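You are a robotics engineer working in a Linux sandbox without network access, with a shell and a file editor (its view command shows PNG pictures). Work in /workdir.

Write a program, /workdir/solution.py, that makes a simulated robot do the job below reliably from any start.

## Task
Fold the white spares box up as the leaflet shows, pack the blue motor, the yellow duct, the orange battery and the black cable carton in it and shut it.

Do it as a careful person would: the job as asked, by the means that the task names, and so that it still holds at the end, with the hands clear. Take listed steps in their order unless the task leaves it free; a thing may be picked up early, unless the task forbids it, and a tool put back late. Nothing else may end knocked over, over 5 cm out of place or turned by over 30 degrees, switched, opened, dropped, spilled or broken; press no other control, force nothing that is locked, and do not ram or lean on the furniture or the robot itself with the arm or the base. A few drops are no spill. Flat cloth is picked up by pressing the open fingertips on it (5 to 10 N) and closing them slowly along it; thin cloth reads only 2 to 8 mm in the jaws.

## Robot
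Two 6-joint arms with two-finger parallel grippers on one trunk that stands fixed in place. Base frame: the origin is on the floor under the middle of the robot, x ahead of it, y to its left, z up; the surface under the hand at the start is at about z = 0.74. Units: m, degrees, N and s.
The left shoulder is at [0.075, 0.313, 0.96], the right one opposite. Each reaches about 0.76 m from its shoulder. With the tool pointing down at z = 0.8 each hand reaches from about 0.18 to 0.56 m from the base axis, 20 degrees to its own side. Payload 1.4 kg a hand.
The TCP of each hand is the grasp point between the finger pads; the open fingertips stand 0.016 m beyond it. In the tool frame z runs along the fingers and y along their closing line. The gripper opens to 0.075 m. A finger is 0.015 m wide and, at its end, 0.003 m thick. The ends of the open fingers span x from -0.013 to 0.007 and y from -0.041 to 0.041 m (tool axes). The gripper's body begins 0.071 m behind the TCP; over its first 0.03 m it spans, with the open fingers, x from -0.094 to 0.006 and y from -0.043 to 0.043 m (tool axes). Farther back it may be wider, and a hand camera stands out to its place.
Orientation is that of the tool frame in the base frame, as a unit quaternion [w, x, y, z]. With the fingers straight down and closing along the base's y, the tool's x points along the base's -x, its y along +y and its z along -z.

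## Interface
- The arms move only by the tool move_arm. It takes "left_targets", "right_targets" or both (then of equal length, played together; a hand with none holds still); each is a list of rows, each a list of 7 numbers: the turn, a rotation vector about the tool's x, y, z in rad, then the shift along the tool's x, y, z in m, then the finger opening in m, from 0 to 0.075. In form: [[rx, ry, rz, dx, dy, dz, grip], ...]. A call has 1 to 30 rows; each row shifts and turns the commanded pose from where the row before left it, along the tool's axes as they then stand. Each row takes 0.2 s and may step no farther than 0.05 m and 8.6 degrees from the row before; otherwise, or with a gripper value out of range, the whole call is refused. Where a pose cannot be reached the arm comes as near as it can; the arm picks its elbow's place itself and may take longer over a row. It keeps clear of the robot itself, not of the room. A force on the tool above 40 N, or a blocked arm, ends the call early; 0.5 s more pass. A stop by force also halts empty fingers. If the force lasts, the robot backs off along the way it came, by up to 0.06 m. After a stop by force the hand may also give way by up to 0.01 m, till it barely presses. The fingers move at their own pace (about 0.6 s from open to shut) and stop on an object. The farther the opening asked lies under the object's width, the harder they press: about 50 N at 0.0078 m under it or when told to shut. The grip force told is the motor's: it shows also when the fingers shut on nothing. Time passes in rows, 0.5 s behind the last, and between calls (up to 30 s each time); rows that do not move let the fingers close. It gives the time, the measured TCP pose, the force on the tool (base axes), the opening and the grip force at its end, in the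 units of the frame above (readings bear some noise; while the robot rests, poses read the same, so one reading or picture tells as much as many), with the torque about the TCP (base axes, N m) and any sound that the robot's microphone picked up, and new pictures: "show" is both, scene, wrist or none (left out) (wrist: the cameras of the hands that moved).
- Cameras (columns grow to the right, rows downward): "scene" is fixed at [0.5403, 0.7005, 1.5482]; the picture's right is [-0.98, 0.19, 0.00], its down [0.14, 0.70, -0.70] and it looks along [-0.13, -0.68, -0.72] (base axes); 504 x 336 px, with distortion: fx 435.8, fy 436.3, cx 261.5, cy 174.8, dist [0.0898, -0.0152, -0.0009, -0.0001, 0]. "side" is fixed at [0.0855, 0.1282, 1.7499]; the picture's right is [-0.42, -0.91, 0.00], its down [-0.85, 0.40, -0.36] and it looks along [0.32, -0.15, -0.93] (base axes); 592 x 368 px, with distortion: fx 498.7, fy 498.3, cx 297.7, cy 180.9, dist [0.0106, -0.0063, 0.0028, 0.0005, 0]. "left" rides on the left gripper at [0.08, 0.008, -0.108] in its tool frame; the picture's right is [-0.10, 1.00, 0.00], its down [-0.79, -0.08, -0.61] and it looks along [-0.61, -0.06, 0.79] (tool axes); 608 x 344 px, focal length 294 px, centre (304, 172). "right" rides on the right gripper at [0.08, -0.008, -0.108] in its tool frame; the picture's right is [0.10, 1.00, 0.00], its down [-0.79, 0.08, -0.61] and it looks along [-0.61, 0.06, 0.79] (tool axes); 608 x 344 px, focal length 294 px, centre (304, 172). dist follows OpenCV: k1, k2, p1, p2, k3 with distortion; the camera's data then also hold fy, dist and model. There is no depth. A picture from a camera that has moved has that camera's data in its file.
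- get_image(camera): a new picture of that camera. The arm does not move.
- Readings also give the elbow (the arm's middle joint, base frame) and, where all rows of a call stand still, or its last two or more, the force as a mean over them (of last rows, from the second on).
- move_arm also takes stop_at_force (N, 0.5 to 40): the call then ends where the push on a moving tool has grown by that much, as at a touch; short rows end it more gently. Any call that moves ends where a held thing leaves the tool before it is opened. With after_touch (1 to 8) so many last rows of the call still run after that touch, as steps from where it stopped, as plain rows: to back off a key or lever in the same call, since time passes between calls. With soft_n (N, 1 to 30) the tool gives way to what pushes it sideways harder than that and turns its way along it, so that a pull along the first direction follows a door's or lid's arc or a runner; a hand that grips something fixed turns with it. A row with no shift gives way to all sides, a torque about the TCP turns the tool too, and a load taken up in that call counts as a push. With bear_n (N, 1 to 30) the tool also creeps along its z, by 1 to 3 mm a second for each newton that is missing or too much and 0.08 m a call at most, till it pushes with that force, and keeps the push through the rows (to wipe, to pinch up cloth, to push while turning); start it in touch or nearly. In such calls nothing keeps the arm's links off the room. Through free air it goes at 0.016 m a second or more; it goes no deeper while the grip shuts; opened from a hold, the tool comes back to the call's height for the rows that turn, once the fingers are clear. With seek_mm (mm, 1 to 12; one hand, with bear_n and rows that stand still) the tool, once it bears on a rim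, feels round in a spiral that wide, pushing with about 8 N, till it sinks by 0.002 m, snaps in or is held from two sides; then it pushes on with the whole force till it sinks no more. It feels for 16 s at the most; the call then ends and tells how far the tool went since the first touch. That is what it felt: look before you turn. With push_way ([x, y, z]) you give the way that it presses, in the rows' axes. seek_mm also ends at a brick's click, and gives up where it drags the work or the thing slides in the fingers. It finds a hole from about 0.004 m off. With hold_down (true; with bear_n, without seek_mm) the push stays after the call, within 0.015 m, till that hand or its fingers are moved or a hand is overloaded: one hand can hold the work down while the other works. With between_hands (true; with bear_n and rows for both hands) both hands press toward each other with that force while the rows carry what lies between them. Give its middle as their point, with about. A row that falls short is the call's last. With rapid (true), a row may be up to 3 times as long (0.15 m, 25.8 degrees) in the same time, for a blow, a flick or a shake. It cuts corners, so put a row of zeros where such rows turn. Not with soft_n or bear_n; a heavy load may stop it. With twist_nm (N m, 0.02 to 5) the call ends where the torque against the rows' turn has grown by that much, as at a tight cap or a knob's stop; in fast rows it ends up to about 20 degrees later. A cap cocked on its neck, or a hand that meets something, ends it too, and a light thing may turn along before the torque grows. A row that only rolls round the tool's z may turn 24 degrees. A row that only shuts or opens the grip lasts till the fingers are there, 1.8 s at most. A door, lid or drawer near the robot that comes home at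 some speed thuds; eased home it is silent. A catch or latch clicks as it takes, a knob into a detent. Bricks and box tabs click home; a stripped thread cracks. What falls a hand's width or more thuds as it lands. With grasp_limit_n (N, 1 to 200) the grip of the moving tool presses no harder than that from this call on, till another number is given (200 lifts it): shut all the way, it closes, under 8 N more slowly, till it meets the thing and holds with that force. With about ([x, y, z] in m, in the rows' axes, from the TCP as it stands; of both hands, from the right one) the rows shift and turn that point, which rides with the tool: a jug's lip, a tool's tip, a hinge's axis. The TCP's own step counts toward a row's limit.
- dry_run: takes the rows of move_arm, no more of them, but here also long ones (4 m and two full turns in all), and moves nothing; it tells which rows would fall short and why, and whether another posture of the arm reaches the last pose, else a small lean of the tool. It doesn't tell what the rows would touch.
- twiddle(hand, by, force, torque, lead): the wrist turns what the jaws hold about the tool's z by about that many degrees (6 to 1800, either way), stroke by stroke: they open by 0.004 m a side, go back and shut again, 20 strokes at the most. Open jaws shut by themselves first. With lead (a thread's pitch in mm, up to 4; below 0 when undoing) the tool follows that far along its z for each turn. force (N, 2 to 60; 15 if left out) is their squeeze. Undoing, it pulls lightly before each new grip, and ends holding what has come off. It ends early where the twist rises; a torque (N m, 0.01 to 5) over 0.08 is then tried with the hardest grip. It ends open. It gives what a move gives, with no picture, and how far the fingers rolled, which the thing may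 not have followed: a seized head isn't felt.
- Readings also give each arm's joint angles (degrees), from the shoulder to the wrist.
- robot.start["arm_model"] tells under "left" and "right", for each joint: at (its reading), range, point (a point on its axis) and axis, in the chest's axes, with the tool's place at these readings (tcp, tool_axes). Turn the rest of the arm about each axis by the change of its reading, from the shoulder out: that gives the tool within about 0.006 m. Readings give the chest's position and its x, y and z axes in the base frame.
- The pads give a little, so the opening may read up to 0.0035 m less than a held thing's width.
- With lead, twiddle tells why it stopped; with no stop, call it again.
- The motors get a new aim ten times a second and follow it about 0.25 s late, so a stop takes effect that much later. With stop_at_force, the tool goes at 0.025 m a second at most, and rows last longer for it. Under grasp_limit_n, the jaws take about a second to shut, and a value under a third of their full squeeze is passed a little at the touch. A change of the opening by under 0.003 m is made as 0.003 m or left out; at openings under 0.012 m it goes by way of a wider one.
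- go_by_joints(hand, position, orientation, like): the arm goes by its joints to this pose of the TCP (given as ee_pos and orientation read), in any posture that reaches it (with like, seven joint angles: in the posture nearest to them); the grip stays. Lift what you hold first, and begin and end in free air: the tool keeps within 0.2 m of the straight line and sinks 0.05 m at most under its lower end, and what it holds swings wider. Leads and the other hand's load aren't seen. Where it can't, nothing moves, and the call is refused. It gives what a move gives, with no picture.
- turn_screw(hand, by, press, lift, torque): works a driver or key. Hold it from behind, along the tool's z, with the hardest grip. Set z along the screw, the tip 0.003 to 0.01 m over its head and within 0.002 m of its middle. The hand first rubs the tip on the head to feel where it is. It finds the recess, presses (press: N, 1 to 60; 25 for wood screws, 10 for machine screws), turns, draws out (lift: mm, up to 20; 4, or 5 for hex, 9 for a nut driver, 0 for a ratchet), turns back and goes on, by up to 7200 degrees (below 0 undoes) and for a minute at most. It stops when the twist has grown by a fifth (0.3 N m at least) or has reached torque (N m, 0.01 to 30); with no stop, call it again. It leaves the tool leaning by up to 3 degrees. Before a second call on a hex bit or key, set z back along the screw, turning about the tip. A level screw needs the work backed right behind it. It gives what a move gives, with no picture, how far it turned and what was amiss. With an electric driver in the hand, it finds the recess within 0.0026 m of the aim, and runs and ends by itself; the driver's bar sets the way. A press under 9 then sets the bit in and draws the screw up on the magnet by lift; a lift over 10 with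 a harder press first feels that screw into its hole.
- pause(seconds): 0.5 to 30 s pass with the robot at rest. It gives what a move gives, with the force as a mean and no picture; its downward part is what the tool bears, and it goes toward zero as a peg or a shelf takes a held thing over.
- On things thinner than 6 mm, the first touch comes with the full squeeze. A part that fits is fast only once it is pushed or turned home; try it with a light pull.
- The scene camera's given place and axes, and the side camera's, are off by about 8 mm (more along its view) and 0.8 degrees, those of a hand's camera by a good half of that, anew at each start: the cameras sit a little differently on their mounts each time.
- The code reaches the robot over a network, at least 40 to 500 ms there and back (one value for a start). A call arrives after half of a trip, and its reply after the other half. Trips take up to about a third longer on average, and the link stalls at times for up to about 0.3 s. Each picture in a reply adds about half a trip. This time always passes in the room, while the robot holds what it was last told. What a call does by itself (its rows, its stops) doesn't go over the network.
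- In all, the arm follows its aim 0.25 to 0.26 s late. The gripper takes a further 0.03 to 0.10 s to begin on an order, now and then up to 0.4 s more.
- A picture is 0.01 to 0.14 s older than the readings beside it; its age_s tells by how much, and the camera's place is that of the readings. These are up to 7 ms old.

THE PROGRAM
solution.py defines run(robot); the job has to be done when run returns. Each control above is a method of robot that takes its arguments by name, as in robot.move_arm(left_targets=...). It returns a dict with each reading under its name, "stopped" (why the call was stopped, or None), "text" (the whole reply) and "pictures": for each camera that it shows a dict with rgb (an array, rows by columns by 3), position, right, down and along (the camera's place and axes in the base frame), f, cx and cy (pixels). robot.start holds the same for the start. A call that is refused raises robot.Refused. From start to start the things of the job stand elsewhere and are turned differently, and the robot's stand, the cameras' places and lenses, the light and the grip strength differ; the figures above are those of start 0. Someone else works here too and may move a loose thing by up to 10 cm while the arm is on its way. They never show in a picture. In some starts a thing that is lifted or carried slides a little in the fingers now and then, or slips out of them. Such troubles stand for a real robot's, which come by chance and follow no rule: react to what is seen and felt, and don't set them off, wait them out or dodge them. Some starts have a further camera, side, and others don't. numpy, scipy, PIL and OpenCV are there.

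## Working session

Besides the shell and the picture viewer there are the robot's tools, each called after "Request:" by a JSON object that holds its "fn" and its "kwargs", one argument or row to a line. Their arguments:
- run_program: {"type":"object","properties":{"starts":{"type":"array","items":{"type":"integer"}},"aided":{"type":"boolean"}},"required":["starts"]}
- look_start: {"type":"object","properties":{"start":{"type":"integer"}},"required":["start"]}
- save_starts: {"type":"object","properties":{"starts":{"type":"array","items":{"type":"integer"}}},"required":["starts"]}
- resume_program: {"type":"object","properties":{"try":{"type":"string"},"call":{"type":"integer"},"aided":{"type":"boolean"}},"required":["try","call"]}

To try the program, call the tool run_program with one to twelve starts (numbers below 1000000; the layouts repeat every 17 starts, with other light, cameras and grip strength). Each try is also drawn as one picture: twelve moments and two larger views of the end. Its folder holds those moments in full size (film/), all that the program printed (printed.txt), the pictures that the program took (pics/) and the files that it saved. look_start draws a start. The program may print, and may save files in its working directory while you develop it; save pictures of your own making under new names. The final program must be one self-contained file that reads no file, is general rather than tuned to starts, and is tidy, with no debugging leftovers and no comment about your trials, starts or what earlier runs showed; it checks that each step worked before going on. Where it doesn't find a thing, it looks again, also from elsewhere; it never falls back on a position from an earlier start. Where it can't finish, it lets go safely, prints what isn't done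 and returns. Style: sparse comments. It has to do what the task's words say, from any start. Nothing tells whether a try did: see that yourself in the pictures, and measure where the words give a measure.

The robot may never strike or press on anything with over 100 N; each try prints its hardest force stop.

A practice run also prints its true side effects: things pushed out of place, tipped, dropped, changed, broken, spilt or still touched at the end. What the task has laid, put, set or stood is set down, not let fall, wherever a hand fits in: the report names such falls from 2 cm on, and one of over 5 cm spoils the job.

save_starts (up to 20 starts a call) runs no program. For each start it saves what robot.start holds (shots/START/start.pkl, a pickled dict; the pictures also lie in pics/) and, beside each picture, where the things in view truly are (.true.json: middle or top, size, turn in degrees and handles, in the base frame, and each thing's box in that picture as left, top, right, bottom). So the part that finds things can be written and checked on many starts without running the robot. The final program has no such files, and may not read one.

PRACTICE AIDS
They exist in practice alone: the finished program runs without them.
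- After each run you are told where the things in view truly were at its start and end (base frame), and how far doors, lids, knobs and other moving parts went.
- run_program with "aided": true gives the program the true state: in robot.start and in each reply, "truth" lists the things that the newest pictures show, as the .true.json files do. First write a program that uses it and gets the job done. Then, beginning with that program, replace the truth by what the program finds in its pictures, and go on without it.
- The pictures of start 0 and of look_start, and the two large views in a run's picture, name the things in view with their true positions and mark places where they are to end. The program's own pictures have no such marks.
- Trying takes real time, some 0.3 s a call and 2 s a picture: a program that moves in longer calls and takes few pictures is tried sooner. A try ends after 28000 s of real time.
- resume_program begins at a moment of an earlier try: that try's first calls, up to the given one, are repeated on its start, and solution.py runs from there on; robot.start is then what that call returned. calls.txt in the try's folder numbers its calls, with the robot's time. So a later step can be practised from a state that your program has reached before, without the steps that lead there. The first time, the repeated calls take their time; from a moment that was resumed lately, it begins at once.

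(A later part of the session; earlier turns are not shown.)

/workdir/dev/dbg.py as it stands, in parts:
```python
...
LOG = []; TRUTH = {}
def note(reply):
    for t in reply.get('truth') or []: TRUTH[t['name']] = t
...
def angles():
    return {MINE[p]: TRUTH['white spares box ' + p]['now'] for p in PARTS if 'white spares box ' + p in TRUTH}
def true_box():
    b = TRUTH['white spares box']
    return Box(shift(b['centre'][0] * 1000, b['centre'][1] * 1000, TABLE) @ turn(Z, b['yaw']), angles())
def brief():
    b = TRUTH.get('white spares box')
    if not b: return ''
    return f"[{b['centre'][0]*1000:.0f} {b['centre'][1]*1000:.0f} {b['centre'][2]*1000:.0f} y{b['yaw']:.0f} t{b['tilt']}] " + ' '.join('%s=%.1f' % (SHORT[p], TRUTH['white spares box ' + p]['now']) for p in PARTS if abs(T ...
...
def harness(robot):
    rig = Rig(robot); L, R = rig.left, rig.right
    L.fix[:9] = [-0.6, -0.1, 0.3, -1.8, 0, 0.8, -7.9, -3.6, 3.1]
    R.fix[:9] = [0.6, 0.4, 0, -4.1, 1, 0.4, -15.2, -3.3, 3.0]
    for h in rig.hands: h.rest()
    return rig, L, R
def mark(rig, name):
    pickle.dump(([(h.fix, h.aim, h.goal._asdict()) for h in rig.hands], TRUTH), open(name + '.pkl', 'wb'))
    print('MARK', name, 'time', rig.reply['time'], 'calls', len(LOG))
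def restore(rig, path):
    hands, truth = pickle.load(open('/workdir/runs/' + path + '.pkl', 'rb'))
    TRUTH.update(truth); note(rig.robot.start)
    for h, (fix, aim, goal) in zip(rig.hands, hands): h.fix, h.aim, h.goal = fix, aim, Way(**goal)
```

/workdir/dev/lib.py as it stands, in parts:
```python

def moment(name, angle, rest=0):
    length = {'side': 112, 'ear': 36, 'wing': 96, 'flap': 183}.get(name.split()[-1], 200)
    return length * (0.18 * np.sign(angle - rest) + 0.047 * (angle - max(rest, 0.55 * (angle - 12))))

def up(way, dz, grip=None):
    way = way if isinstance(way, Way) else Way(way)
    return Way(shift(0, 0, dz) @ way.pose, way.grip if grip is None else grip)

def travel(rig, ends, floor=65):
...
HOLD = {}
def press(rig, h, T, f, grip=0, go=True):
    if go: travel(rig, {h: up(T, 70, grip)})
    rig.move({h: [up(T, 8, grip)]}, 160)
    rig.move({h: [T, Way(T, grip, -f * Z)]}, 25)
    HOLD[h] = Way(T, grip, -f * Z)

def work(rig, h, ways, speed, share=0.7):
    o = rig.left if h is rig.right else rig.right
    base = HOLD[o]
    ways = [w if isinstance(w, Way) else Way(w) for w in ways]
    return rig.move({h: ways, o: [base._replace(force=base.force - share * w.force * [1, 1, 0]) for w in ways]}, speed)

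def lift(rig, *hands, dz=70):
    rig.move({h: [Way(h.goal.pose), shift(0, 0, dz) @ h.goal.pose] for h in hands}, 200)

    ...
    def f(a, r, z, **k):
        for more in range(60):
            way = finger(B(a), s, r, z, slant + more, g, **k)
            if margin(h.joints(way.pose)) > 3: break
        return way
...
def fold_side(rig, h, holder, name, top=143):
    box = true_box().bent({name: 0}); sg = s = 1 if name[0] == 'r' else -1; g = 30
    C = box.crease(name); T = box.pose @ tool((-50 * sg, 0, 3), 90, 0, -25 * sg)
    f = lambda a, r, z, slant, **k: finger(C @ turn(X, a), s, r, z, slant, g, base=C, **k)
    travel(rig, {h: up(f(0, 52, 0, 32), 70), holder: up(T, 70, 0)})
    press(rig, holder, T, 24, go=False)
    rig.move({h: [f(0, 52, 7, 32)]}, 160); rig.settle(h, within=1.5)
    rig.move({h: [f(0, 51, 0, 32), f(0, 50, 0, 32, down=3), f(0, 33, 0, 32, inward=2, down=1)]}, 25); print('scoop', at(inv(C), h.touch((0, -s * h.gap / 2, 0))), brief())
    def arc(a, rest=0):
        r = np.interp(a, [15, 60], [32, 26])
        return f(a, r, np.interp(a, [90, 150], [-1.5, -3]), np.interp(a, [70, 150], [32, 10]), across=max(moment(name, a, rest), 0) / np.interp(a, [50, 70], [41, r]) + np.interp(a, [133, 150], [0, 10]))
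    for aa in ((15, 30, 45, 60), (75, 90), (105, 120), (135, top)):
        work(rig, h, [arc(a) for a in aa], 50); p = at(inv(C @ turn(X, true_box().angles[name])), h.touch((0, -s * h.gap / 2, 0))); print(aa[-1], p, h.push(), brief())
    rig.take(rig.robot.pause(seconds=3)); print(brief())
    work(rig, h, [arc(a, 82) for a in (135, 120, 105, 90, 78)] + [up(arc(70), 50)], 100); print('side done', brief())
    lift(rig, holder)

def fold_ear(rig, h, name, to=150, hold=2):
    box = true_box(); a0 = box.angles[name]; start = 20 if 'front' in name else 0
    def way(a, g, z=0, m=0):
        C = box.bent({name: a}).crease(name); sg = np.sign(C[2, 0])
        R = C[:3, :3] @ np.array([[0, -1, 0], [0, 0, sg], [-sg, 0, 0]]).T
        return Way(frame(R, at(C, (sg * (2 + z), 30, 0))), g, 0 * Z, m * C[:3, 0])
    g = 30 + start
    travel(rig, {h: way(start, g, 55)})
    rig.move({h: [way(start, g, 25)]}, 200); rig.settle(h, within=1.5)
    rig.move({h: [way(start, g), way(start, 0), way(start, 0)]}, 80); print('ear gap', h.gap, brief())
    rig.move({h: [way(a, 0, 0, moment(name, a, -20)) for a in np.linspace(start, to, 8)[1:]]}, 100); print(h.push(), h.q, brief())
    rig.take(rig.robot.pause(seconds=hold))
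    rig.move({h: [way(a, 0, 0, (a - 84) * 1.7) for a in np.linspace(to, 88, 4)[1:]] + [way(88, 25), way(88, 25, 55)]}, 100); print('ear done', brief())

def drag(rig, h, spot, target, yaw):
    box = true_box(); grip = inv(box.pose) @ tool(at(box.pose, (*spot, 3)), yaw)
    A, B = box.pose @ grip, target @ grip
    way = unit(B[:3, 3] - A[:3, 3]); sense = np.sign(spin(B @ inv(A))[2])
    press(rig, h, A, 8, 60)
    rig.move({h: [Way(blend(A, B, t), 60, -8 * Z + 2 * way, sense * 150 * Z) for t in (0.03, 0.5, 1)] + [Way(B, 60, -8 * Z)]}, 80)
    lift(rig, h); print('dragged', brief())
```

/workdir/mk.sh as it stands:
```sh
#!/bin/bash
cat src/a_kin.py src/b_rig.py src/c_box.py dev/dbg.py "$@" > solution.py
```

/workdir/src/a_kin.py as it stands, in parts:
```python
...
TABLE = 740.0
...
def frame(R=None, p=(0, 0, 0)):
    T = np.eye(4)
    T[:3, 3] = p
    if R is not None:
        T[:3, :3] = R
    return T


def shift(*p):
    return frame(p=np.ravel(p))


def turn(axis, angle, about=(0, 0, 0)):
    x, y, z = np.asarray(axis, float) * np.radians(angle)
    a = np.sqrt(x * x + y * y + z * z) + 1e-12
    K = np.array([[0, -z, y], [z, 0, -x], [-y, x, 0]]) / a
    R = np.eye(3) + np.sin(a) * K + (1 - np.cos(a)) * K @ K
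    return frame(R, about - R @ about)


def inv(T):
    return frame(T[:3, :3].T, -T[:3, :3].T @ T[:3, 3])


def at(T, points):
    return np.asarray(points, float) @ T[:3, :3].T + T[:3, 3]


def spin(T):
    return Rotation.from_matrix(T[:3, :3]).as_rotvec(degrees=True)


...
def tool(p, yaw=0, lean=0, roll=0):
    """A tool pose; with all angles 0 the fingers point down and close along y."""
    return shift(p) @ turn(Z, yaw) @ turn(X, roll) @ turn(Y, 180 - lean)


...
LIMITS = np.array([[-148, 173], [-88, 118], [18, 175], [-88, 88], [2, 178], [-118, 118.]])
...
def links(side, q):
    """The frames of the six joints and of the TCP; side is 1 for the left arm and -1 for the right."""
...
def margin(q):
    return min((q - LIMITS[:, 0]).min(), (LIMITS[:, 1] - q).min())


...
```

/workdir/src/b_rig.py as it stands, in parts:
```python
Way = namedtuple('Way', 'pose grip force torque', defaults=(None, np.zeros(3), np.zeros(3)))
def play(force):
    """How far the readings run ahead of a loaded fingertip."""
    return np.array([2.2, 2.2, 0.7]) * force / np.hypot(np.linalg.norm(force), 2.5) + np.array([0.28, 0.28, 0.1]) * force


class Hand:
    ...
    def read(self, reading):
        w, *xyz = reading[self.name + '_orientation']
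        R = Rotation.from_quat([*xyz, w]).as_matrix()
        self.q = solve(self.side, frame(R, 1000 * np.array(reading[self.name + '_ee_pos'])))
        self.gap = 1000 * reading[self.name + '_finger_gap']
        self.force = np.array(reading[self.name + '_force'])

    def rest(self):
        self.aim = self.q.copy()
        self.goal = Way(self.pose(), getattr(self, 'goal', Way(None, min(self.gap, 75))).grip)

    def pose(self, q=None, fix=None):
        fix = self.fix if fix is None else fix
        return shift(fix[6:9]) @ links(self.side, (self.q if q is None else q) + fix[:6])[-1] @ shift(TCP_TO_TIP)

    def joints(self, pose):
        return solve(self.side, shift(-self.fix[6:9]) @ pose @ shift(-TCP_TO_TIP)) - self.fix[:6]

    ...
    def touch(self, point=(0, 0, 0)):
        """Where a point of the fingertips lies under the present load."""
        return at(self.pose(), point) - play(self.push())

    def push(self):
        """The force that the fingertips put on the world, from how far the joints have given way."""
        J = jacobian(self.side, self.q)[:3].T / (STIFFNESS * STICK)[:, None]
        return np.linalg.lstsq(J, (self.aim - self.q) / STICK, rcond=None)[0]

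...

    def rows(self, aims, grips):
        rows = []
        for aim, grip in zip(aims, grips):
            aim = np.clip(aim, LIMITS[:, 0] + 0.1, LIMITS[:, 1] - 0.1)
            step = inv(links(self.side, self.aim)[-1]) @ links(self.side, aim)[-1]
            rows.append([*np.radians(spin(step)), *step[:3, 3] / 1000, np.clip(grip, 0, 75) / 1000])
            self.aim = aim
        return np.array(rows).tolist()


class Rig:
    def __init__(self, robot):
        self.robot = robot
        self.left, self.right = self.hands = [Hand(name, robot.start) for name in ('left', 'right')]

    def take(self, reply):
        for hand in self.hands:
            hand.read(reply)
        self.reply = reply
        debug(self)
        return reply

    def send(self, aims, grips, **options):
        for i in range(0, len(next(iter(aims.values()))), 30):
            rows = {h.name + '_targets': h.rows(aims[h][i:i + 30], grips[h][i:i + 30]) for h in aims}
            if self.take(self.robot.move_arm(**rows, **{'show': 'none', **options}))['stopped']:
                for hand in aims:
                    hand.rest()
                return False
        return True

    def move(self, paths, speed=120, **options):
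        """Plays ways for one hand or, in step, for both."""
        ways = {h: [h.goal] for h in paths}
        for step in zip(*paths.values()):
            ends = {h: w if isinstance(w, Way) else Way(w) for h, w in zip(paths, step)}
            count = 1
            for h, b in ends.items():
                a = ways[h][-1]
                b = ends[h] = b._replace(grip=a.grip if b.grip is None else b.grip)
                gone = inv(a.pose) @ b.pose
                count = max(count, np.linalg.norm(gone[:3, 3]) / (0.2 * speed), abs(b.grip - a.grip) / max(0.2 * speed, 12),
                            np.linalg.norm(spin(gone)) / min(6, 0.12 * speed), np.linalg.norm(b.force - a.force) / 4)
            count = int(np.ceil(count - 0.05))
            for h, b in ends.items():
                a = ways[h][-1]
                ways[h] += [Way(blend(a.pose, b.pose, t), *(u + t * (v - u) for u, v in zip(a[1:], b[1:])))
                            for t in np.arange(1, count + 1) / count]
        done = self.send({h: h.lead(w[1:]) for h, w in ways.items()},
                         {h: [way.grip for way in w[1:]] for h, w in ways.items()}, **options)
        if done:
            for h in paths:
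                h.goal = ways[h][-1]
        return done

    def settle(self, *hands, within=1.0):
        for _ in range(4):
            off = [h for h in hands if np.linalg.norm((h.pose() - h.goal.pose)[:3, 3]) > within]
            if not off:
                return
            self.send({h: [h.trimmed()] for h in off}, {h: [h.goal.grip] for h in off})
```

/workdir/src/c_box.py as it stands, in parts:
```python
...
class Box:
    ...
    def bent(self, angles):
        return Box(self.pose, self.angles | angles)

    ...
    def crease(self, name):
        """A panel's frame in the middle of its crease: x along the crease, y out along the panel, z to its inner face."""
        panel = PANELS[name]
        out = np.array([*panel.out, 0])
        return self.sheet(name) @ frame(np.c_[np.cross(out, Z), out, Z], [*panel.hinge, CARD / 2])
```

Request:
{"fn": "run_program", "kwargs": {
  "starts": [13],
  "aided": true
}}

```text
start 13: the program crashed; ended at 64 s after 43 calls; force stops 0; side effects: kit box is still touched; picture: runs/022_start13/film.png
truly, at the start (base frame, m): white spares box middle [0.365, 0.034, 0.741], turned -98.0 degrees; blue motor middle [0.445, 0.357, 0.754], turned -2.0 degrees; white spares box inside top [0.367, 0.034, 0.743], turned -98.0 degrees; yellow duct middle [0.388, 0.245, 0.753], turned -75.0 degrees; orange battery middle [0.396, -0.182, 0.75], turned -99.0 degrees; black cable carton middle [0.605, -0.148, 0.749], turned 174.0 degrees; white spares box right side middle [0.347, -0.087, 0.741], turned to 0.0 degrees (shut 90.0, open 0.0); white spares box right front ear middle [0.267, -0.075, 0.741], turned to -0.0 degrees (shut 90.0, open 0.0); white spares box left front ear middle [0.302,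 0.166, 0.741], turned to -0.0 degrees (shut 90.0, open 0.0); white spares box left side middle [0.383, 0.155, 0.741], turned to 0.0 degrees (shut 90.0, open 0.0); white spares box right back ear middle [0.426, -0.098, 0.741], turned to 0.0 degrees (shut 90.0, open 0.0); white spares box front wall middle [0.286, 0.045, 0.741], turned to -0.0 degrees (shut 90.0, open 0.0); white spares box left back ear middle [0.461, 0.143, 0.741], turned to 0.0 degrees (shut 90.0, open 0.0); white spares box wall top middle [0.263, 0.049, 0.741], turned to -0.0 degrees (shut 90.0, open 0.0); white spares box inner wall middle [0.239, 0.052, 0.741], turned to -0.0 degrees (shut 90.0, open 0.0); white spares box back wall middle [0.444, 0.022, 0.741], turned to -0.0 degrees (shut 90.0, open 0.0)
truly, at the end (base frame, m): white spares box middle [0.365, 0.034, 0.741], turned -98.0 degrees; blue motor middle [0.445, 0.357, 0.754], turned -2.0 degrees; white spares box inside top [0.367, 0.034, 0.743], turned -98.0 degrees; yellow duct middle [0.388, 0.245, 0.753], turned -75.0 degrees; orange battery middle [0.396, -0.182, 0.75], turned -99.0 degrees; black cable carton middle [0.605, -0.148, 0.749], turned 174.0 degrees; white spares box right side middle [0.348, -0.086, 0.745], turned to 8.7 degrees (shut 90.0, open 0.0); white spares box left side middle [0.381, 0.146, 0.759], turned to 58.2 degrees (shut 90.0, open 0.0); white spares box front wall middle [0.286, 0.046, 0.742], turned to 0.5 degrees (shut 90.0, open 0.0); white spares box right front ear middle [0.267, -0.074, 0.745], turned to 1.2 degrees (shut 90.0, open 0.0); white spares box back wall middle [0.444, 0.023, 0.741], turned to 0.2 degrees (shut 90.0, open 0.0); white spares box right back ear middle [0.426, -0.097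, 0.745], turned to 0.6 degrees (shut 90.0, open 0.0); white spares box left front ear middle [0.301, 0.157, 0.759], turned to -0.4 degrees (shut 90.0, open 0.0); white spares box left back ear middle [0.46, 0.134, 0.759], turned to 0.3 degrees (shut 90.0, open 0.0); white spares box wall top middle [0.263, 0.049, 0.742], turned to -0.0 degrees (shut 90.0, open 0.0); white spares box inner wall middle [0.239, 0.053, 0.742], turned to -0.0 degrees (shut 90.0, open 0.0)
truly, parts that move: white spares box right side turns from 90 (shut) to 0 (open) degrees: 0 at the start, -0.1 to 31.9 on the way, 8.7 at the end; white spares box right front ear turns from 90 (shut) to 0 (open) degrees: -0 at the start, -0.2 to 1.2 on the way, 1.2 at the end; white spares box left front ear turns from 90 (shut) to 0 (open) degrees: -0 at the start, -0.4 to 0.3 on the way, -0.4 at the end; white spares box left side turns from 90 (shut) to 0 (open) degrees: 0 at the start, -0.1 to 72.3 on the way, 58.2 at the end; white spares box right back ear turns from 90 (shut) to 0 (open) degrees: 0 at the start, -0.1 to 0.6 on the way, 0.6 at the end; white spares box front wall turns from 90 (shut) to 0 (open) degrees: -0 at the start, -0 to 1.6 on the way, 0.5 at the end; white spares box left back ear turns from 90 (shut) to 0 (open) degrees: 0 at the start, 0 to 0.5 on the way, 0.3 at the end; white spares box wall top turns from 90 (shut) to 0 (open) degrees: -0 at the start, -0 to -0 on the way, -0 at the end
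 38.  87.7 59.  99.1 19.3] [364 28 774 y-98 t18] LS=16.8 RS=18.1 RF=1.2 FW=1.2 BW=4.5 LW=1.4 RW=1.4
  lift 30 [ 0.5 39.7 -0.7] [-0.5 -3.4  0.8] [ 34.3  42.   74.7  73.7 107.7  26.3] [363 22 789 y-98 t28] LS=17.8 RS=27.4 RF=1.2 FW=1.3 BW=6.9 LW=1.4 RW=1.4
  lift 35 [ 0.1 39.7 -1.8] [-0.3 -3.8  1.4] [ 37.2  45.7  66.3  82.1 111.5  30.4] [363 18 796 y-98 t32] LS=19.0 RS=31.9 RF=1.2 FW=1.3 BW=8.1 LW=1.4 RW=1.4
lifted [365 33 745 y-98 t2] LS=10.2 RS=2.2 RF=1.2 FW=1.2 LW=1.4 RW=1.5
MARK a time 41.9 calls 29
scoop [ 3.3 36.5  2.7] [365 34 741 y-98 t0] LS=11.0 RS=8.7 RF=1.2 FW=1.0 LW=1.4 RW=1.5
60 [ 2.4 30.5 -0.2] [-1.2 -5.7  1. ] [365 34 741 y-98 t0] LS=67.9 RS=8.7 RF=1.2 FW=1.0 LW=1.4 RW=1.5
90 [-2.9 23.3 51.1] [ 0.2 -0.6  3.1] [365 34 741 y-98 t0] LS=72.3 RS=8.7 RF=1.2 LW=1.4 RW=1.5
120 [-3.1 -7.3 67.7] [-0.1 -0.5 -1.1] [365 34 741 y-98 t0] LS=62.3 RS=8.7 RF=1.2 LW=1.4 RW=1.5
143 [ -4.2 -27.5  62.4] [-0.6 -3.1 -6.3] [365 34 741 y-98 t0] LS=62.3 RS=8.7 RF=1.2 LW=1.4 RW=1.5
[365 34 741 y-98 t0] LS=62.3 RS=8.7 RF=1.2 LW=1.4 RW=1.5
side done [365 34 741 y-98 t0] LS=58.2 RS=8.7 RF=1.2 LW=1.4 RW=1.5
Traceback (most recent call last):
  File "solution.py", line 347, in run
    main(robot)
    ~~~~^^^^^^^
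  File "solution.py", line 480, in main
    fold_side(rig,L,R,'left side')
    ~~~~~~~~~^^^^^^^^^^^^^^^^^^^^^
  File "solution.py", line 453, in fold_side
    lift(rig, holder)
    ~~~~^^^^^^^^^^^^^
  File "solution.py", line 400, in lift
    rig.move({h: [Way(h.goal.pose), shift(0, 0, dz) @ h.goal.pose] for h in hands}, 200)
    ~~~~~~~~^^^^^^^^^^^^^^^^^^^^^^^^^^^^^^^^^^^^^^^^^^^^^^^^^^^^^^^^^^^^^^^^^^^^^^^^^^^^
  File "solution.py", line 253, in move
    done = self.send({h: h.lead(w[1:]) for h, w in ways.items()},
  File "solution.py", line 230, in send
    if self.take(self.robot.move_arm(**rows, **{'show': 'none', **options}))['stopped']:
                 ~~~~~~~~~~~~~~~~~~~^^^^^^^^^^^^^^^^^^^^^^^^^^^^^^^^^^^^^^^
Refused: row 7 steps farther than a row can; nothing moved
```

```bash
cd /workdir && python - <<'EOF'
s=open('src/b_rig.py').read()
a=s.index('    def rows(self, aims, grips):'); b=s.index('class Rig:')
s=s[:a]+'''    def step(self, aim):
        return inv(links(self.side, self.aim)[-1]) @ links(self.side, aim)[-1]

    def row(self, aim, grip):
        aim = np.clip(aim, LIMITS[:, 0] + 0.1, LIMITS[:, 1] - 0.1)
        step, self.aim = self.step(aim), aim
        return [float(v) for v in (*np.radians(spin(step)), *step[:3, 3] / 1000, np.clip(grip, 0, 75) / 1000)]


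'''+s[b:]
a=s.index('    def send(self'); b=s.index('    def move(self')
s=s[:a]+'''    def send(self, aims, grips, **options):
        rows = {h: [] for h in aims}
        for i in range(len(next(iter(aims.values())))):
            steps = [h.step(aims[h][i]) for h in aims]
            parts = 1 + int(max(max(np.linalg.norm(T[:3, 3]) / 48, np.linalg.norm(spin(T)) / 8.3) for T in steps))
            for left in range(parts, 0, -1):
                for h in aims:
                    rows[h].append(h.row(h.aim + (aims[h][i] - h.aim) / left, grips[h][i]))
        for i in range(0, len(next(iter(rows.values()))), 30):
            targets = {h.name + '_targets': rows[h][i:i + 30] for h in rows}
            if self.take(self.robot.move_arm(**targets, **{'show': 'none', **options}))['stopped']:
                for hand in aims:
                    hand.rest()
                return False
        return True

'''+s[b:]
open('src/b_rig.py','w').write(s)
s=open('dev/lib.py').read()
s=s.replace("for aa in ((15, 30, 45, 60), (75, 90), (105, 120), (135, top)):","for aa in ((15, 30), (45,), (55,), (65,), (75,), (85,), (95,), (105,), (115,), (125,), (135,), (top,)):")
s=s.replace("print(aa[-1], p, h.push(), brief())","print(aa[-1], p, h.push(), round(true_box().angles[name],1), spin(inv(h.goal.pose) @ h.pose()))")
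s=s.replace("across=max(moment(name, a, rest), 0) / np.interp","across=0.75 * max(moment(name, a, rest), 0) / np.interp")
open('dev/lib.py','w').write(s)
EOF
cat > dev/e4.py <<'EOF'
def main(robot):
    rig,L,R=harness(robot); restore(rig,'022_start13/a')
    fold_side(rig,L,R,'left side')
    fold_side(rig,R,L,'right side');mark(rig,'b')
EOF
./mk.sh dev/lib.py dev/e4.py
```

```text
(no output)
```

Request:
{"fn": "resume_program", "kwargs": {
  "try": "022_start13",
  "call": 29,
  "aided": true
}}

```text
start 13: the program ran to its end; ended at 103 s after 46 calls; force stops 0; side effects: none; picture: runs/023_start13/film.png
truly, at the start (base frame, m): white spares box middle [0.365, 0.034, 0.741], turned -98.0 degrees; blue motor middle [0.445, 0.357, 0.754], turned -2.0 degrees; white spares box inside top [0.367, 0.034, 0.743], turned -98.0 degrees; yellow duct middle [0.388, 0.245, 0.753], turned -75.0 degrees; orange battery middle [0.396, -0.182, 0.75], turned -99.0 degrees; black cable carton middle [0.605, -0.148, 0.749], turned 174.0 degrees; white spares box right side middle [0.347, -0.087, 0.741], turned to 0.0 degrees (shut 90.0, open 0.0); white spares box right front ear middle [0.267, -0.075, 0.741], turned to -0.0 degrees (shut 90.0, open 0.0); white spares box left front ear middle [0.302, 0.166, 0.741], turned to -0.0 degrees (shut 90.0, open 0.0); white spares box left side middle [0.383, 0.155, 0.741], turned to 0.0 degrees (shut 90.0, open 0.0); white spares box right back ear middle [0.426, -0.098, 0.741], turned to 0.0 degrees (shut 90.0, open 0.0); white spares box front wall middle [0.286, 0.045, 0.741], turned to -0.0 degrees (shut 90.0, open 0.0); white spares box left back ear middle [0.461, 0.143, 0.741], turned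 to 0.0 degrees (shut 90.0, open 0.0); white spares box wall top middle [0.263, 0.049, 0.741], turned to -0.0 degrees (shut 90.0, open 0.0); white spares box inner wall middle [0.239, 0.052, 0.741], turned to -0.0 degrees (shut 90.0, open 0.0); white spares box back wall middle [0.444, 0.022, 0.741], turned to -0.0 degrees (shut 90.0, open 0.0)
truly, at the end (base frame, m): white spares box middle [0.365, 0.033, 0.741], turned -98.0 degrees; blue motor middle [0.445, 0.357, 0.754], turned -2.0 degrees; white spares box inside top [0.367, 0.033, 0.743], turned -98.0 degrees; yellow duct middle [0.388, 0.245, 0.753], turned -75.0 degrees; orange battery middle [0.396, -0.182, 0.75], turned -99.0 degrees; black cable carton middle [0.605, -0.148, 0.749], turned 174.0 degrees; white spares box left side middle [0.38, 0.133, 0.762], turned to 92.4 degrees (shut 90.0, open 0.0); white spares box right side middle [0.349, -0.078, 0.759], turned to 57.6 degrees (shut 90.0, open 0.0); white spares box right front ear middle [0.268, -0.066, 0.759], turned to 1.1 degrees (shut 90.0, open 0.0); white spares box right back ear middle [0.427, -0.089, 0.759], turned to 0.5 degrees (shut 90.0, open 0.0); white spares box left front ear middle [0.308, 0.16, 0.763], turned to -41.1 degrees (shut 90.0, open 0.0); white spares box left back ear middle [0.454, 0.137, 0.762], turned to -41.2 degrees (shut 90.0, open 0.0); white spares box front wall middle [0.286, 0.045, 0.742], turned to 0.4 degrees (shut 90.0, open 0.0); white spares box back wall middle [0.444, 0.022, 0.742], turned to 0.1 degrees (shut 90.0, open 0.0); white spares box wall top middle [0.262, 0.048, 0.742], turned to -0.0 degrees (shut 90.0, open 0.0); white spares box inner wall middle [0.239, 0.051, 0.742], turned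 to -0.0 degrees (shut 90.0, open 0.0)
truly, parts that move: white spares box right side turns from 90 (shut) to 0 (open) degrees: 0 at the start, -0.1 to 117.1 on the way, 57.6 at the end; white spares box right front ear turns from 90 (shut) to 0 (open) degrees: -0 at the start, -0.2 to 1.2 on the way, 1.1 at the end; white spares box left front ear turns from 90 (shut) to 0 (open) degrees: -0 at the start, -77.2 to 0.3 on the way, -41.1 at the end; white spares box left side turns from 90 (shut) to 0 (open) degrees: 0 at the start, -0.1 to 160.3 on the way, 92.4 at the end; white spares box right back ear turns from 90 (shut) to 0 (open) degrees: 0 at the start, -0.1 to 0.6 on the way, 0.5 at the end; white spares box front wall turns from 90 (shut) to 0 (open) degrees: -0 at the start, -0 to 1.6 on the way, 0.4 at the end; white spares box left back ear turns from 90 (shut) to 0 (open) degrees: 0 at the start, -77.2 to 0.5 on the way, -41.2 at the end; white spares box wall top turns from 90 (shut) to 0 (open) degrees: -0 at the start, -0 to -0 on the way, -0 at the end
scoop [ 2.4 36.3  2.7] [365 34 741 y-98 t0] LS=10.7 RS=8.7 RF=1.2 FW=1.0 LW=1.4 RW=1.5
30 [ 1.2 36.2 -2.5] [-1.2 -3.1 -0.2] 24.9 [-0.6 -0.2 -0.1]
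45 [ 2.  36.5 -1.7] [-1.8 -5.  -1.4] 34.8 [-0.9 -0.6 -0.3]
55 [ 1.  33.6 -2.2] [-1.5 -6.2 -1.4] 42.2 [-0.9 -0.3 -0.4]
65 [ 0.1 28.5 -0.3] [-1.1 -5.8  0.9] 60.3 [-0.2 -0.2  0.2]
75 [ 0.5 29.  -1.2] [-1.4 -6.5 -0.6] 82.2 [ 1.2 -0.2  0.1]
85 [ 2.  34.9 -2.7] [-0.9 -4.6 -0.1] 112.6 [ 3.2 -0.1  0.6]
95 [ 1.1 40.2 -2.8] [-0.8 -3.5 -0.8] 128.3 [4.6 0.1 0.4]
105 [ 0.9 44.4 -2.5] [-0.8 -3.6 -2.2] 135.4 [5.4 0.1 0.9]
115 [ 0.4 43.8 -2.6] [-1.  -5.1 -5. ] 138.0 [4.6 0.1 0.3]
125 [ 0.2 44.  -2.3] [-1.1 -5.4 -7.1] 142.0 [ 4.4 -0.   0.2]
135 [ 0.2 44.  -2.7] [ -1.2  -6.4 -10.5] 145.5 [ 4.3 -0.1  0. ]
143 [-0.1 43.7 -3.6] [ -1.3  -9.2 -16.1] 151.9 [4.5 0.4 0. ]
[365 34 741 y-98 t0] LS=160.3 RS=8.7 LF=-77.2 RF=1.2 LB=-77.2 LW=1.4 RW=1.5
side done [365 34 741 y-98 t0] LS=92.5 RS=8.7 LF=-41.2 RF=1.2 LB=-41.2 LW=1.4 RW=1.5
scoop [-1.3 37.5 -0.5] [365 34 741 y-98 t0] LS=92.5 RS=11.7 LF=-41.2 RF=1.2 LB=-41.2 LW=1.4 RW=1.5
30 [-1.6 33.6 -6.3] [-0.2  2.4  0.9] 30.3 [ 0.8 -0.2  0.2]
45 [-1.8 33.8 -5.2] [-0.1  4.2  0.6] 39.8 [ 1.2 -0.5  0.2]
55 [-1.5 30.7 -4.2] [0.1 4.8 0.9] 49.3 [ 1.  -0.4  0.2]
65 [-1.4 29.  -2.3] [0.3 5.6 0.8] 66.0 [-0.1 -0.3  0.1]
75 [-0.8 29.6 -1.6] [0.1 4.4 1.9] 92.3 [-1.8 -0.5 -0.8]
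85 [-4.2 42.1 -1.1] [-0.   3.9 -1.4] 117.1 [-5.1 -0.5 -1.4]
95 [-7.3 13.5 60.9] [-0.3  0.2 -0.7] 57.7 [-8.6 -1.2 -2.7]
105 [-9.3  7.  64.5] [-0.6  0.3 -1.5] 57.6 [-9.1 -1.7 -2.5]
115 [-9.9 -1.  66. ] [-0.6 -0.1 -0.6] 57.6 [-8.8 -2.3 -2.4]
125 [-8.5 -8.9 62.8] [-0.4 -0.  -1. ] 57.6 [-8.2 -2.1 -1.9]
135 [ -8.4 -19.2  60.6] [-0.5 -0.3 -0.5] 57.6 [-8.  -2.5 -1.6]
143 [ -8.5 -34.4  60.8] [-0.1  0.3 -1.2] 57.6 [-8.8 -2.8 -1.6]
[365 33 741 y-98 t0] LS=92.4 RS=57.6 LF=-41.1 RF=1.1 LB=-41.2 LW=1.4 RW=1.5
side done [365 33 741 y-98 t0] LS=92.4 RS=57.6 LF=-41.1 RF=1.1 LB=-41.2 LW=1.4 RW=1.5
MARK b time 103.2 calls 46
```

```bash
cd /workdir && cat runs/023_start13/printed.txt | head -20
```

```text
scoop [ 2.4 36.3  2.7] [365 34 741 y-98 t0] LS=10.7 RS=8.7 RF=1.2 FW=1.0 LW=1.4 RW=1.5
30 [ 1.2 36.2 -2.5] [-1.2 -3.1 -0.2] 24.9 [-0.6 -0.2 -0.1]
45 [ 2.  36.5 -1.7] [-1.8 -5.  -1.4] 34.8 [-0.9 -0.6 -0.3]
55 [ 1.  33.6 -2.2] [-1.5 -6.2 -1.4] 42.2 [-0.9 -0.3 -0.4]
65 [ 0.1 28.5 -0.3] [-1.1 -5.8  0.9] 60.3 [-0.2 -0.2  0.2]
75 [ 0.5 29.  -1.2] [-1.4 -6.5 -0.6] 82.2 [ 1.2 -0.2  0.1]
85 [ 2.  34.9 -2.7] [-0.9 -4.6 -0.1] 112.6 [ 3.2 -0.1  0.6]
95 [ 1.1 40.2 -2.8] [-0.8 -3.5 -0.8] 128.3 [4.6 0.1 0.4]
105 [ 0.9 44.4 -2.5] [-0.8 -3.6 -2.2] 135.4 [5.4 0.1 0.9]
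115 [ 0.4 43.8 -2.6] [-1.  -5.1 -5. ] 138.0 [4.6 0.1 0.3]
125 [ 0.2 44.  -2.3] [-1.1 -5.4 -7.1] 142.0 [ 4.4 -0.   0.2]
135 [ 0.2 44.  -2.7] [ -1.2  -6.4 -10.5] 145.5 [ 4.3 -0.1  0. ]
143 [-0.1 43.7 -3.6] [ -1.3  -9.2 -16.1] 151.9 [4.5 0.4 0. ]
[365 34 741 y-98 t0] LS=160.3 RS=8.7 LF=-77.2 RF=1.2 LB=-77.2 LW=1.4 RW=1.5
side done [365 34 741 y-98 t0] LS=92.5 RS=8.7 LF=-41.2 RF=1.2 LB=-41.2 LW=1.4 RW=1.5
scoop [-1.3 37.5 -0.5] [365 34 741 y-98 t0] LS=92.5 RS=11.7 LF=-41.2 RF=1.2 LB=-41.2 LW=1.4 RW=1.5
30 [-1.6 33.6 -6.3] [-0.2  2.4  0.9] 30.3 [ 0.8 -0.2  0.2]
45 [-1.8 33.8 -5.2] [-0.1  4.2  0.6] 39.8 [ 1.2 -0.5  0.2]
55 [-1.5 30.7 -4.2] [0.1 4.8 0.9] 49.3 [ 1.  -0.4  0.2]
65 [-1.4 29.  -2.3] [0.3 5.6 0.8] 66.0 [-0.1 -0.3  0.1]
```

```bash
cd /workdir && python - <<'EOF'
s=open('dev/lib.py').read()
a=s.index('def moment'); b=s.index('def up(')
s=s[:a]+'''def moment(name, angle):
    length = {'side': 112, 'ear': 36, 'wing': 96, 'flap': 183}.get(name.split()[-1], 200)
    return length * np.interp(angle, [0, 15, 90], [0, 1.1, 1.4])

'''+s[b:]
a=s.index('    def arc(a, rest=0):'); b=s.index('def fold_ear')
s=s[:a]+'''    def arc(a, load=1):
        r = np.interp(a, [15, 45], [32, 27])
        return f(a, r, np.interp(a, [90, 150], [-1.5, -3]), np.interp(a, [45, 90], [32, 6]), across=load * (0.9 * moment(name, a) / np.interp(a, [50, 70], [41, r]) + np.interp(a, [130, top], [0, 8])))
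    for aa in ((15, 30, 45), (60,), (75,), (90,), (105,), (120,), (132,), (top,)):
        work(rig, h, [arc(a) for a in aa], 60); p = at(inv(C @ turn(X, true_box().angles[name])), h.touch((0, -s * h.gap / 2, 0))); print(aa[-1], p, h.push(), round(true_box().angles[name],1))
    rig.take(rig.robot.pause(seconds=3)); print(brief())
    work(rig, h, [arc(a, (a - 78) / 80) for a in (130, 110, 90, 78)] + [up(arc(70, 0), 50)], 100); print('side done', brief())
    lift(rig, holder)

'''+s[b:]
s=s.replace("moment(name, a, -20)","moment(name, a)").replace("(a - 84) * 1.7","(a - 84) * 0.8")
s=s.replace("f(0, 50, 0, 32, down=3), f(0, 33, 0, 32, inward=2, down=1)","f(0, 50, -1, 32, down=4), f(0, 33, -1, 32, inward=2, down=2)")
open('dev/lib.py','w').write(s)
EOF
cat > dev/e4.py <<'EOF'
def main(robot):
    rig,L,R=harness(robot); restore(rig,'022_start13/a')
    fold_side(rig,L,R,'left side')
    fold_side(rig,R,L,'right side');mark(rig,'b')
    for h,o,sg,w in ((R,L,1,'right'),(L,R,-1,'left')):
        box=true_box()
        travel(rig,{h:up(box.pose@tool((110*sg,0,0),90),110)})
        press(rig,o,box.pose@tool((-65*sg,0,3),90,0,-20*sg),18)
        fold_ear(rig,h,w+' front ear'); fold_ear(rig,h,w+' back ear')
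        lift(rig,o)
    mark(rig,'c')
EOF
./mk.sh dev/lib.py dev/e4.py
```

```text
(no output)
```

Request:
{"fn": "resume_program", "kwargs": {
  "try": "022_start13",
  "call": 29,
  "aided": true
}}

```text
start 13: the program crashed; ended at 167 s after 64 calls; force stops 0; side effects: kit box is still touched; picture: runs/024_start13/film.png
truly, at the start (base frame, m): white spares box middle [0.365, 0.034, 0.741], turned -98.0 degrees; blue motor middle [0.445, 0.357, 0.754], turned -2.0 degrees; white spares box inside top [0.367, 0.034, 0.743], turned -98.0 degrees; yellow duct middle [0.388, 0.245, 0.753], turned -75.0 degrees; orange battery middle [0.396, -0.182, 0.75], turned -99.0 degrees; black cable carton middle [0.605, -0.148, 0.749], turned 174.0 degrees; white spares box right side middle [0.347, -0.087, 0.741], turned to 0.0 degrees (shut 90.0, open 0.0); white spares box right front ear middle [0.267, -0.075, 0.741], turned to -0.0 degrees (shut 90.0, open 0.0); white spares box left front ear middle [0.302, 0.166, 0.741], turned to -0.0 degrees (shut 90.0, open 0.0); white spares box left side middle [0.383, 0.155, 0.741], turned to 0.0 degrees (shut 90.0, open 0.0); white spares box right back ear middle [0.426, -0.098, 0.741], turned to 0.0 degrees (shut 90.0, open 0.0); white spares box front wall middle [0.286, 0.045, 0.741], turned to -0.0 degrees (shut 90.0, open 0.0); white spares box left back ear middle [0.461, 0.143, 0.741], turned to 0.0 degrees (shut 90.0, open 0.0); white spares box wall top middle [0.263, 0.049, 0.741], turned to -0.0 degrees (shut 90.0, open 0.0); white spares box inner wall middle [0.239, 0.052, 0.741], turned to -0.0 degrees (shut 90.0, open 0.0); white spares box back wall middle [0.444, 0.022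, 0.741], turned to -0.0 degrees (shut 90.0, open 0.0)
truly, at the end (base frame, m): white spares box middle [0.365, 0.033, 0.741], turned -98.0 degrees; blue motor middle [0.445, 0.357, 0.754], turned -2.0 degrees; white spares box inside top [0.367, 0.033, 0.743], turned -98.0 degrees; yellow duct middle [0.388, 0.245, 0.753], turned -75.0 degrees; orange battery middle [0.396, -0.182, 0.75], turned -99.0 degrees; black cable carton middle [0.605, -0.148, 0.749], turned 174.0 degrees; white spares box right side middle [0.35, -0.07, 0.762], turned to 83.4 degrees (shut 90.0, open 0.0); white spares box right front ear middle [0.296, -0.036, 0.765], turned to 84.4 degrees (shut 90.0, open 0.0); white spares box right back ear middle [0.411, -0.055, 0.764], turned to 84.1 degrees (shut 90.0, open 0.0); white spares box left side middle [0.38, 0.136, 0.762], turned to 83.8 degrees (shut 90.0, open 0.0); white spares box front wall middle [0.286, 0.045, 0.742], turned to 0.1 degrees (shut 90.0, open 0.0); white spares box back wall middle [0.444, 0.022, 0.741], turned to 0.1 degrees (shut 90.0, open 0.0); white spares box wall top middle [0.263, 0.048, 0.742], turned to -0.0 degrees (shut 90.0, open 0.0); white spares box left front ear middle [0.301, 0.152, 0.761], turned to -10.6 degrees (shut 90.0, open 0.0); white spares box left back ear middle [0.459, 0.129, 0.761], turned to -10.6 degrees (shut 90.0, open 0.0); white spares box inner wall middle [0.239, 0.051, 0.742], turned to -0.0 degrees (shut 90.0, open 0.0)
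truly, parts that move: white spares box right side turns from 90 (shut) to 0 (open) degrees: 0 at the start, 0 to 145.4 on the way, 83.4 at the end; white spares box right front ear turns from 90 (shut) to 0 (open) degrees: -0 at the start, -25.8 to 150.4 on the way, 84.4 at the end; white spares box left front ear turns from 90 (shut) to 0 (open) degrees: -0 at the start, -27.9 to 0.3 on the way, -10.6 at the end; white spares box left side turns from 90 (shut) to 0 (open) degrees: 0 at the start, 0 to 146.2 on the way, 83.8 at the end; white spares box right back ear turns from 90 (shut) to 0 (open) degrees: 0 at the start, -25.8 to 149.7 on the way, 84.1 at the end; white spares box front wall turns from 90 (shut) to 0 (open) degrees: -0 at the start, -0 to 1 on the way, 0.1 at the end; white spares box left back ear turns from 90 (shut) to 0 (open) degrees: 0 at the start, -27.9 to 0.5 on the way, -10.6 at the end; white spares box wall top turns from 90 (shut) to 0 (open) degrees: -0 at the start, -0 to -0 on the way, -0 at the end
 [-0.6 -3.2 -4. ] 134.4
132 [ 2.  31.8 -2. ] [-0.7 -4.3 -7.8] 135.8
143 [ 1.6 31.5 -2.1] [ -1.2  -8.2 -12.3] 141.7
[365 34 741 y-98 t0] LS=146.2 RS=8.7 LF=-27.9 RF=1.2 LB=-27.9 LW=1.4 RW=1.5
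side done [365 34 741 y-98 t0] LS=83.9 RS=8.7 LF=-10.6 RF=1.2 LB=-10.7 LW=1.4 RW=1.5
scoop [-4.5 38.5  0. ] [365 34 741 y-98 t0] LS=83.9 RS=11.0 LF=-10.6 RF=1.2 LB=-10.7 LW=1.4 RW=1.5
45 [-4.2 35.3 -5.4] [-0.3  6.  -1.8] 36.4
60 [-3.5 31.5 -2.9] [-0.2  4.8 -1.6] 64.8
75 [-2.9 29.5 -1.9] [ 0.   4.7 -2.1] 87.8
90 [-2.8 29.7 -1. ] [-0.1  3.3 -1. ] 108.3
105 [-2.5 29.9 -0.8] [-0.1  3.4 -1.3] 118.8
120 [-2.4 30.  -0.8] [-0.1  3.1 -1.8] 129.7
132 [-2.2 30.5 -1.1] [ 0.1  4.1 -4.8] 135.6
143 [-1.7 31.  -1.4] [  0.9   8.3 -12.4] 141.2
[365 34 741 y-98 t0] LS=83.9 RS=145.4 LF=-10.6 RF=-25.8 LB=-10.7 RB=-25.8 LW=1.4 RW=1.5
side done [365 34 741 y-98 t0] LS=83.9 RS=83.2 LF=-10.6 RF=-9.7 LB=-10.7 RB=-9.6 LW=1.4 RW=1.5
MARK b time 98.6 calls 38
ear gap 2.0 [365 33 741 y-98 t0] LS=83.8 RS=83.0 LF=-10.6 RF=20.2 LB=-10.6 RB=-9.6 LW=1.3 RW=1.5
[ 0.3 -0.2  1.7] [ 37.5  38.8 100.5  39.7  83.8  16.4] [365 33 741 y-98 t0] LS=83.8 RS=83.2 LF=-10.6 RF=150.3 LB=-10.6 RB=-9.6 LW=1.3 RW=1.5
ear done [365 33 741 y-98 t0] LS=83.8 RS=83.1 LF=-10.6 RF=84.5 LB=-10.6 RB=-9.6 LW=1.3 RW=1.5
ear gap 2.2 [365 33 741 y-98 t0] LS=83.8 RS=82.3 LF=-10.6 RF=84.5 LB=-10.6 LW=1.3 RW=1.4
[ 0.3 -0.2  0.5] [  38.8   36.9  102.9   38.6   84.2 -102.5] [365 33 741 y-98 t0] LS=83.8 RS=83.6 LF=-10.6 RF=84.5 LB=-10.6 RB=149.6 LW=1.3 RW=1.3
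ear done [365 33 741 y-98 t0] LS=83.8 RS=83.4 LF=-10.6 RF=84.4 LB=-10.6 RB=84.1 LW=1.3 RW=1.3
Traceback (most recent call last):
  File "solution.py", line 353, in run
    main(robot)
    ~~~~^^^^^^^
  File "solution.py", line 490, in main
    fold_ear(rig,h,w+' front ear'); fold_ear(rig,h,w+' back ear')
    ~~~~~~~~^^^^^^^^^^^^^^^^^^^^^^
  File "solution.py", line 468, in fold_ear
    travel(rig, {h: way(start, g, 55)})
    ~~~~~~^^^^^^^^^^^^^^^^^^^^^^^^^^^^^
  File "solution.py", line 383, in travel
    if margin(q1) < 0.2: raise Trouble(f'{h.name} cannot reach {end.pose[:3,3]} {q1}')
                         ^^^^^^^^^^^^^^^^^^^^^^^^^^^^^^^^^^^^^^^^^^^^^^^^^^^^^^^^^^^^^
<run_path>.Trouble: left cannot reach [295.5 143.4 819.7] [  35.2    5.2  134.7   38.9   84.5 -134.1]
```

```bash
cd /workdir
python - <<'EOF'
s=open('dev/lib.py').read()
a=s.index('def fold_ear'); b=s.index('def drag')
s=s[:a]+'''def fold_ear(rig, h, name, to=152, hold=2):
    box = true_box(); a0 = box.angles[name]
    def way(a, g, z=0, m=0):
        C = box.bent({name: a}).crease(name); sg = np.sign(C[2, 0])
        R = C[:3, :3] @ np.array([[0, -1, 0], [0, 0, sg], [-sg, 0, 0]]).T
        return Way(frame(R, at(C, (sg * (2 + z), 30, 0))), g, 0 * Z, m * C[:3, 0])
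    ok = [a for a in np.arange(a0, to + 1, 2) if margin(h.joints(way(a, 0).pose)) > 2]
    start, to = ok[0], ok[-1]; g = 28 + 0.7 * (start - a0)
    over = lambda z: Way(frame(way(start, 0).pose[:3, :3], way(a0, 0, z).pose[:3, 3]), g)
    travel(rig, {h: over(55)})
    rig.move({h: [over(25)]}, 200); rig.settle(h, within=1.5)
    rig.move({h: [over(0), way(start, 0), way(start, 0)]}, 80); print('ear gap', h.gap, start, to, brief())
    rig.move({h: [way(a, 0, 0, moment(name, a)) for a in np.linspace(start, to, 8)[1:]]}, 100); print(h.push(), h.q, brief())
    rig.take(rig.robot.pause(seconds=hold))
    rig.move({h: [way(a, 0, 0, (a - 84) * 0.8) for a in np.linspace(to, 88, 4)[1:]] + [way(88, 25), way(88, 25, 55)]}, 100); print('ear done', brief())

SIZE = {'blue motor': (50, 50, 28), 'yellow duct': (52, 52, 26), 'orange battery': (68, 20, 20), 'black cable carton': (68, 28, 18)}
def item(name):
    t = TRUTH[name]
    return shift(t['centre'][0] * 1000, t['centre'][1] * 1000, TABLE) @ turn(Z, t['yaw'])
def carry(rig, h, name, yaw0, target, lean=0, lean2=None):
    w, ht = SIZE[name][1:]
    A = tool(item(name)[:3, 3] + [0, 0, 7], yaw0, lean)
    B = target @ tool((0, 0, 7), 0, lean)
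    g = min(w + 30, 75)
    travel(rig, {h: up(A, 70, g)})
    rig.move({h: [up(A, 35)]}, 160); rig.settle(h, within=1.5)
    rig.move({h: [A, Way(A, w - 12), Way(A, w - 12)]}, 100); print(name, 'gap', h.gap)
    rig.move({h: [up(A, 80)]}, 160)
    travel(rig, {h: up(B, 80)}, 85)
    rig.move({h: [up(B, 50)]}, 160); rig.settle(h, within=1.5)
    rig.move({h: [up(B, 8)]}, 100); rig.move({h: [Way(B, None, -2 * Z), Way(B, w + 8)]}, 30)
    lift(rig, h); print('placed', TRUTH[name]['centre'], TRUTH[name]['yaw'])

'''+s[b:]
open('dev/lib.py','w').write(s)
EOF
cat > dev/e4.py <<'EOF'
def main(robot):
    rig,L,R=harness(robot); restore(rig,'022_start13/a')
    for h in rig.hands: h.rest()
    h,o,sg,w=L,R,-1,'left'
    HOLD[o]=None
    fold_ear(rig,h,w+' front ear'); fold_ear(rig,h,w+' back ear')
    lift(rig,o)
    travel(rig,{R:tool((380,-200,830),0)})
    carry(rig,L,'yellow duct',0,shift(320,340,TABLE))
    carry(rig,R,'orange battery',81,shift(330,-255,TABLE)@turn(Z,0))
    mark(rig,'c')
    drag(rig,L,(0,0),shift(400,-20,TABLE),-90)
    mark(rig,'d')
EOF
sed -i 's/    for h in rig.hands: h.rest()\n    h,o//' dev/e4.py; tail -5 runs/024_start13/calls.txt | cut -c1-150; grep -c . runs/024_start13/calls.txt
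```

```text
89 157.1 s move_arm
90 158.9 s move_arm
91 163.2 s move_arm
92 164.3 s move_arm
93 166.5 s move_arm
93
```

```bash
cd /workdir && python - <<'EOF'
s=open('dev/dbg.py').read()
a=s.index('def mark')
s=s[:a]+'''BASE = [0]
def mark(rig, name):
    n = BASE[0] + len(LOG)
    pickle.dump(([(h.fix, h.aim, h.goal._asdict()) for h in rig.hands], TRUTH, n), open(name + '.pkl', 'wb'))
    print('MARK', name, 'time', rig.reply['time'], 'call', n)
def restore(rig, path, base=0):
    hands, truth, *n = pickle.load(open('/workdir/runs/' + path + '.pkl', 'rb'))
    BASE[0] = n[0] if n else base
    TRUTH.update(truth); note(rig.robot.start)
    for h, (fix, aim, goal) in zip(rig.hands, hands): h.fix, h.aim, h.goal = fix, aim, Way(**goal)
'''
open('dev/dbg.py','w').write(s)
EOF
cat > dev/e4.py <<'EOF'
def main(robot):
    rig,L,R=harness(robot); restore(rig,'024_start13/b',67)
    for h,o,sg,w in ((R,L,1,'right'),(L,R,-1,'left')):
        box=true_box()
        travel(rig,{h:up(box.pose@tool((110*sg,0,0),90),110)})
        press(rig,o,box.pose@tool((-65*sg,0,3),90,0,-20*sg),18)
        fold_ear(rig,h,w+' front ear'); fold_ear(rig,h,w+' back ear')
        lift(rig,o)
    mark(rig,'b')
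    travel(rig,{R:tool((380,-200,830),0)})
    carry(rig,L,'yellow duct',0,shift(320,340,TABLE))
    carry(rig,R,'orange battery',81,shift(330,-255,TABLE)@turn(Z,0))
    mark(rig,'c')
    drag(rig,L,(0,0),shift(400,-20,TABLE),-90)
    mark(rig,'d')
EOF
./mk.sh dev/lib.py dev/e4.py
```

```text
(no output)
```

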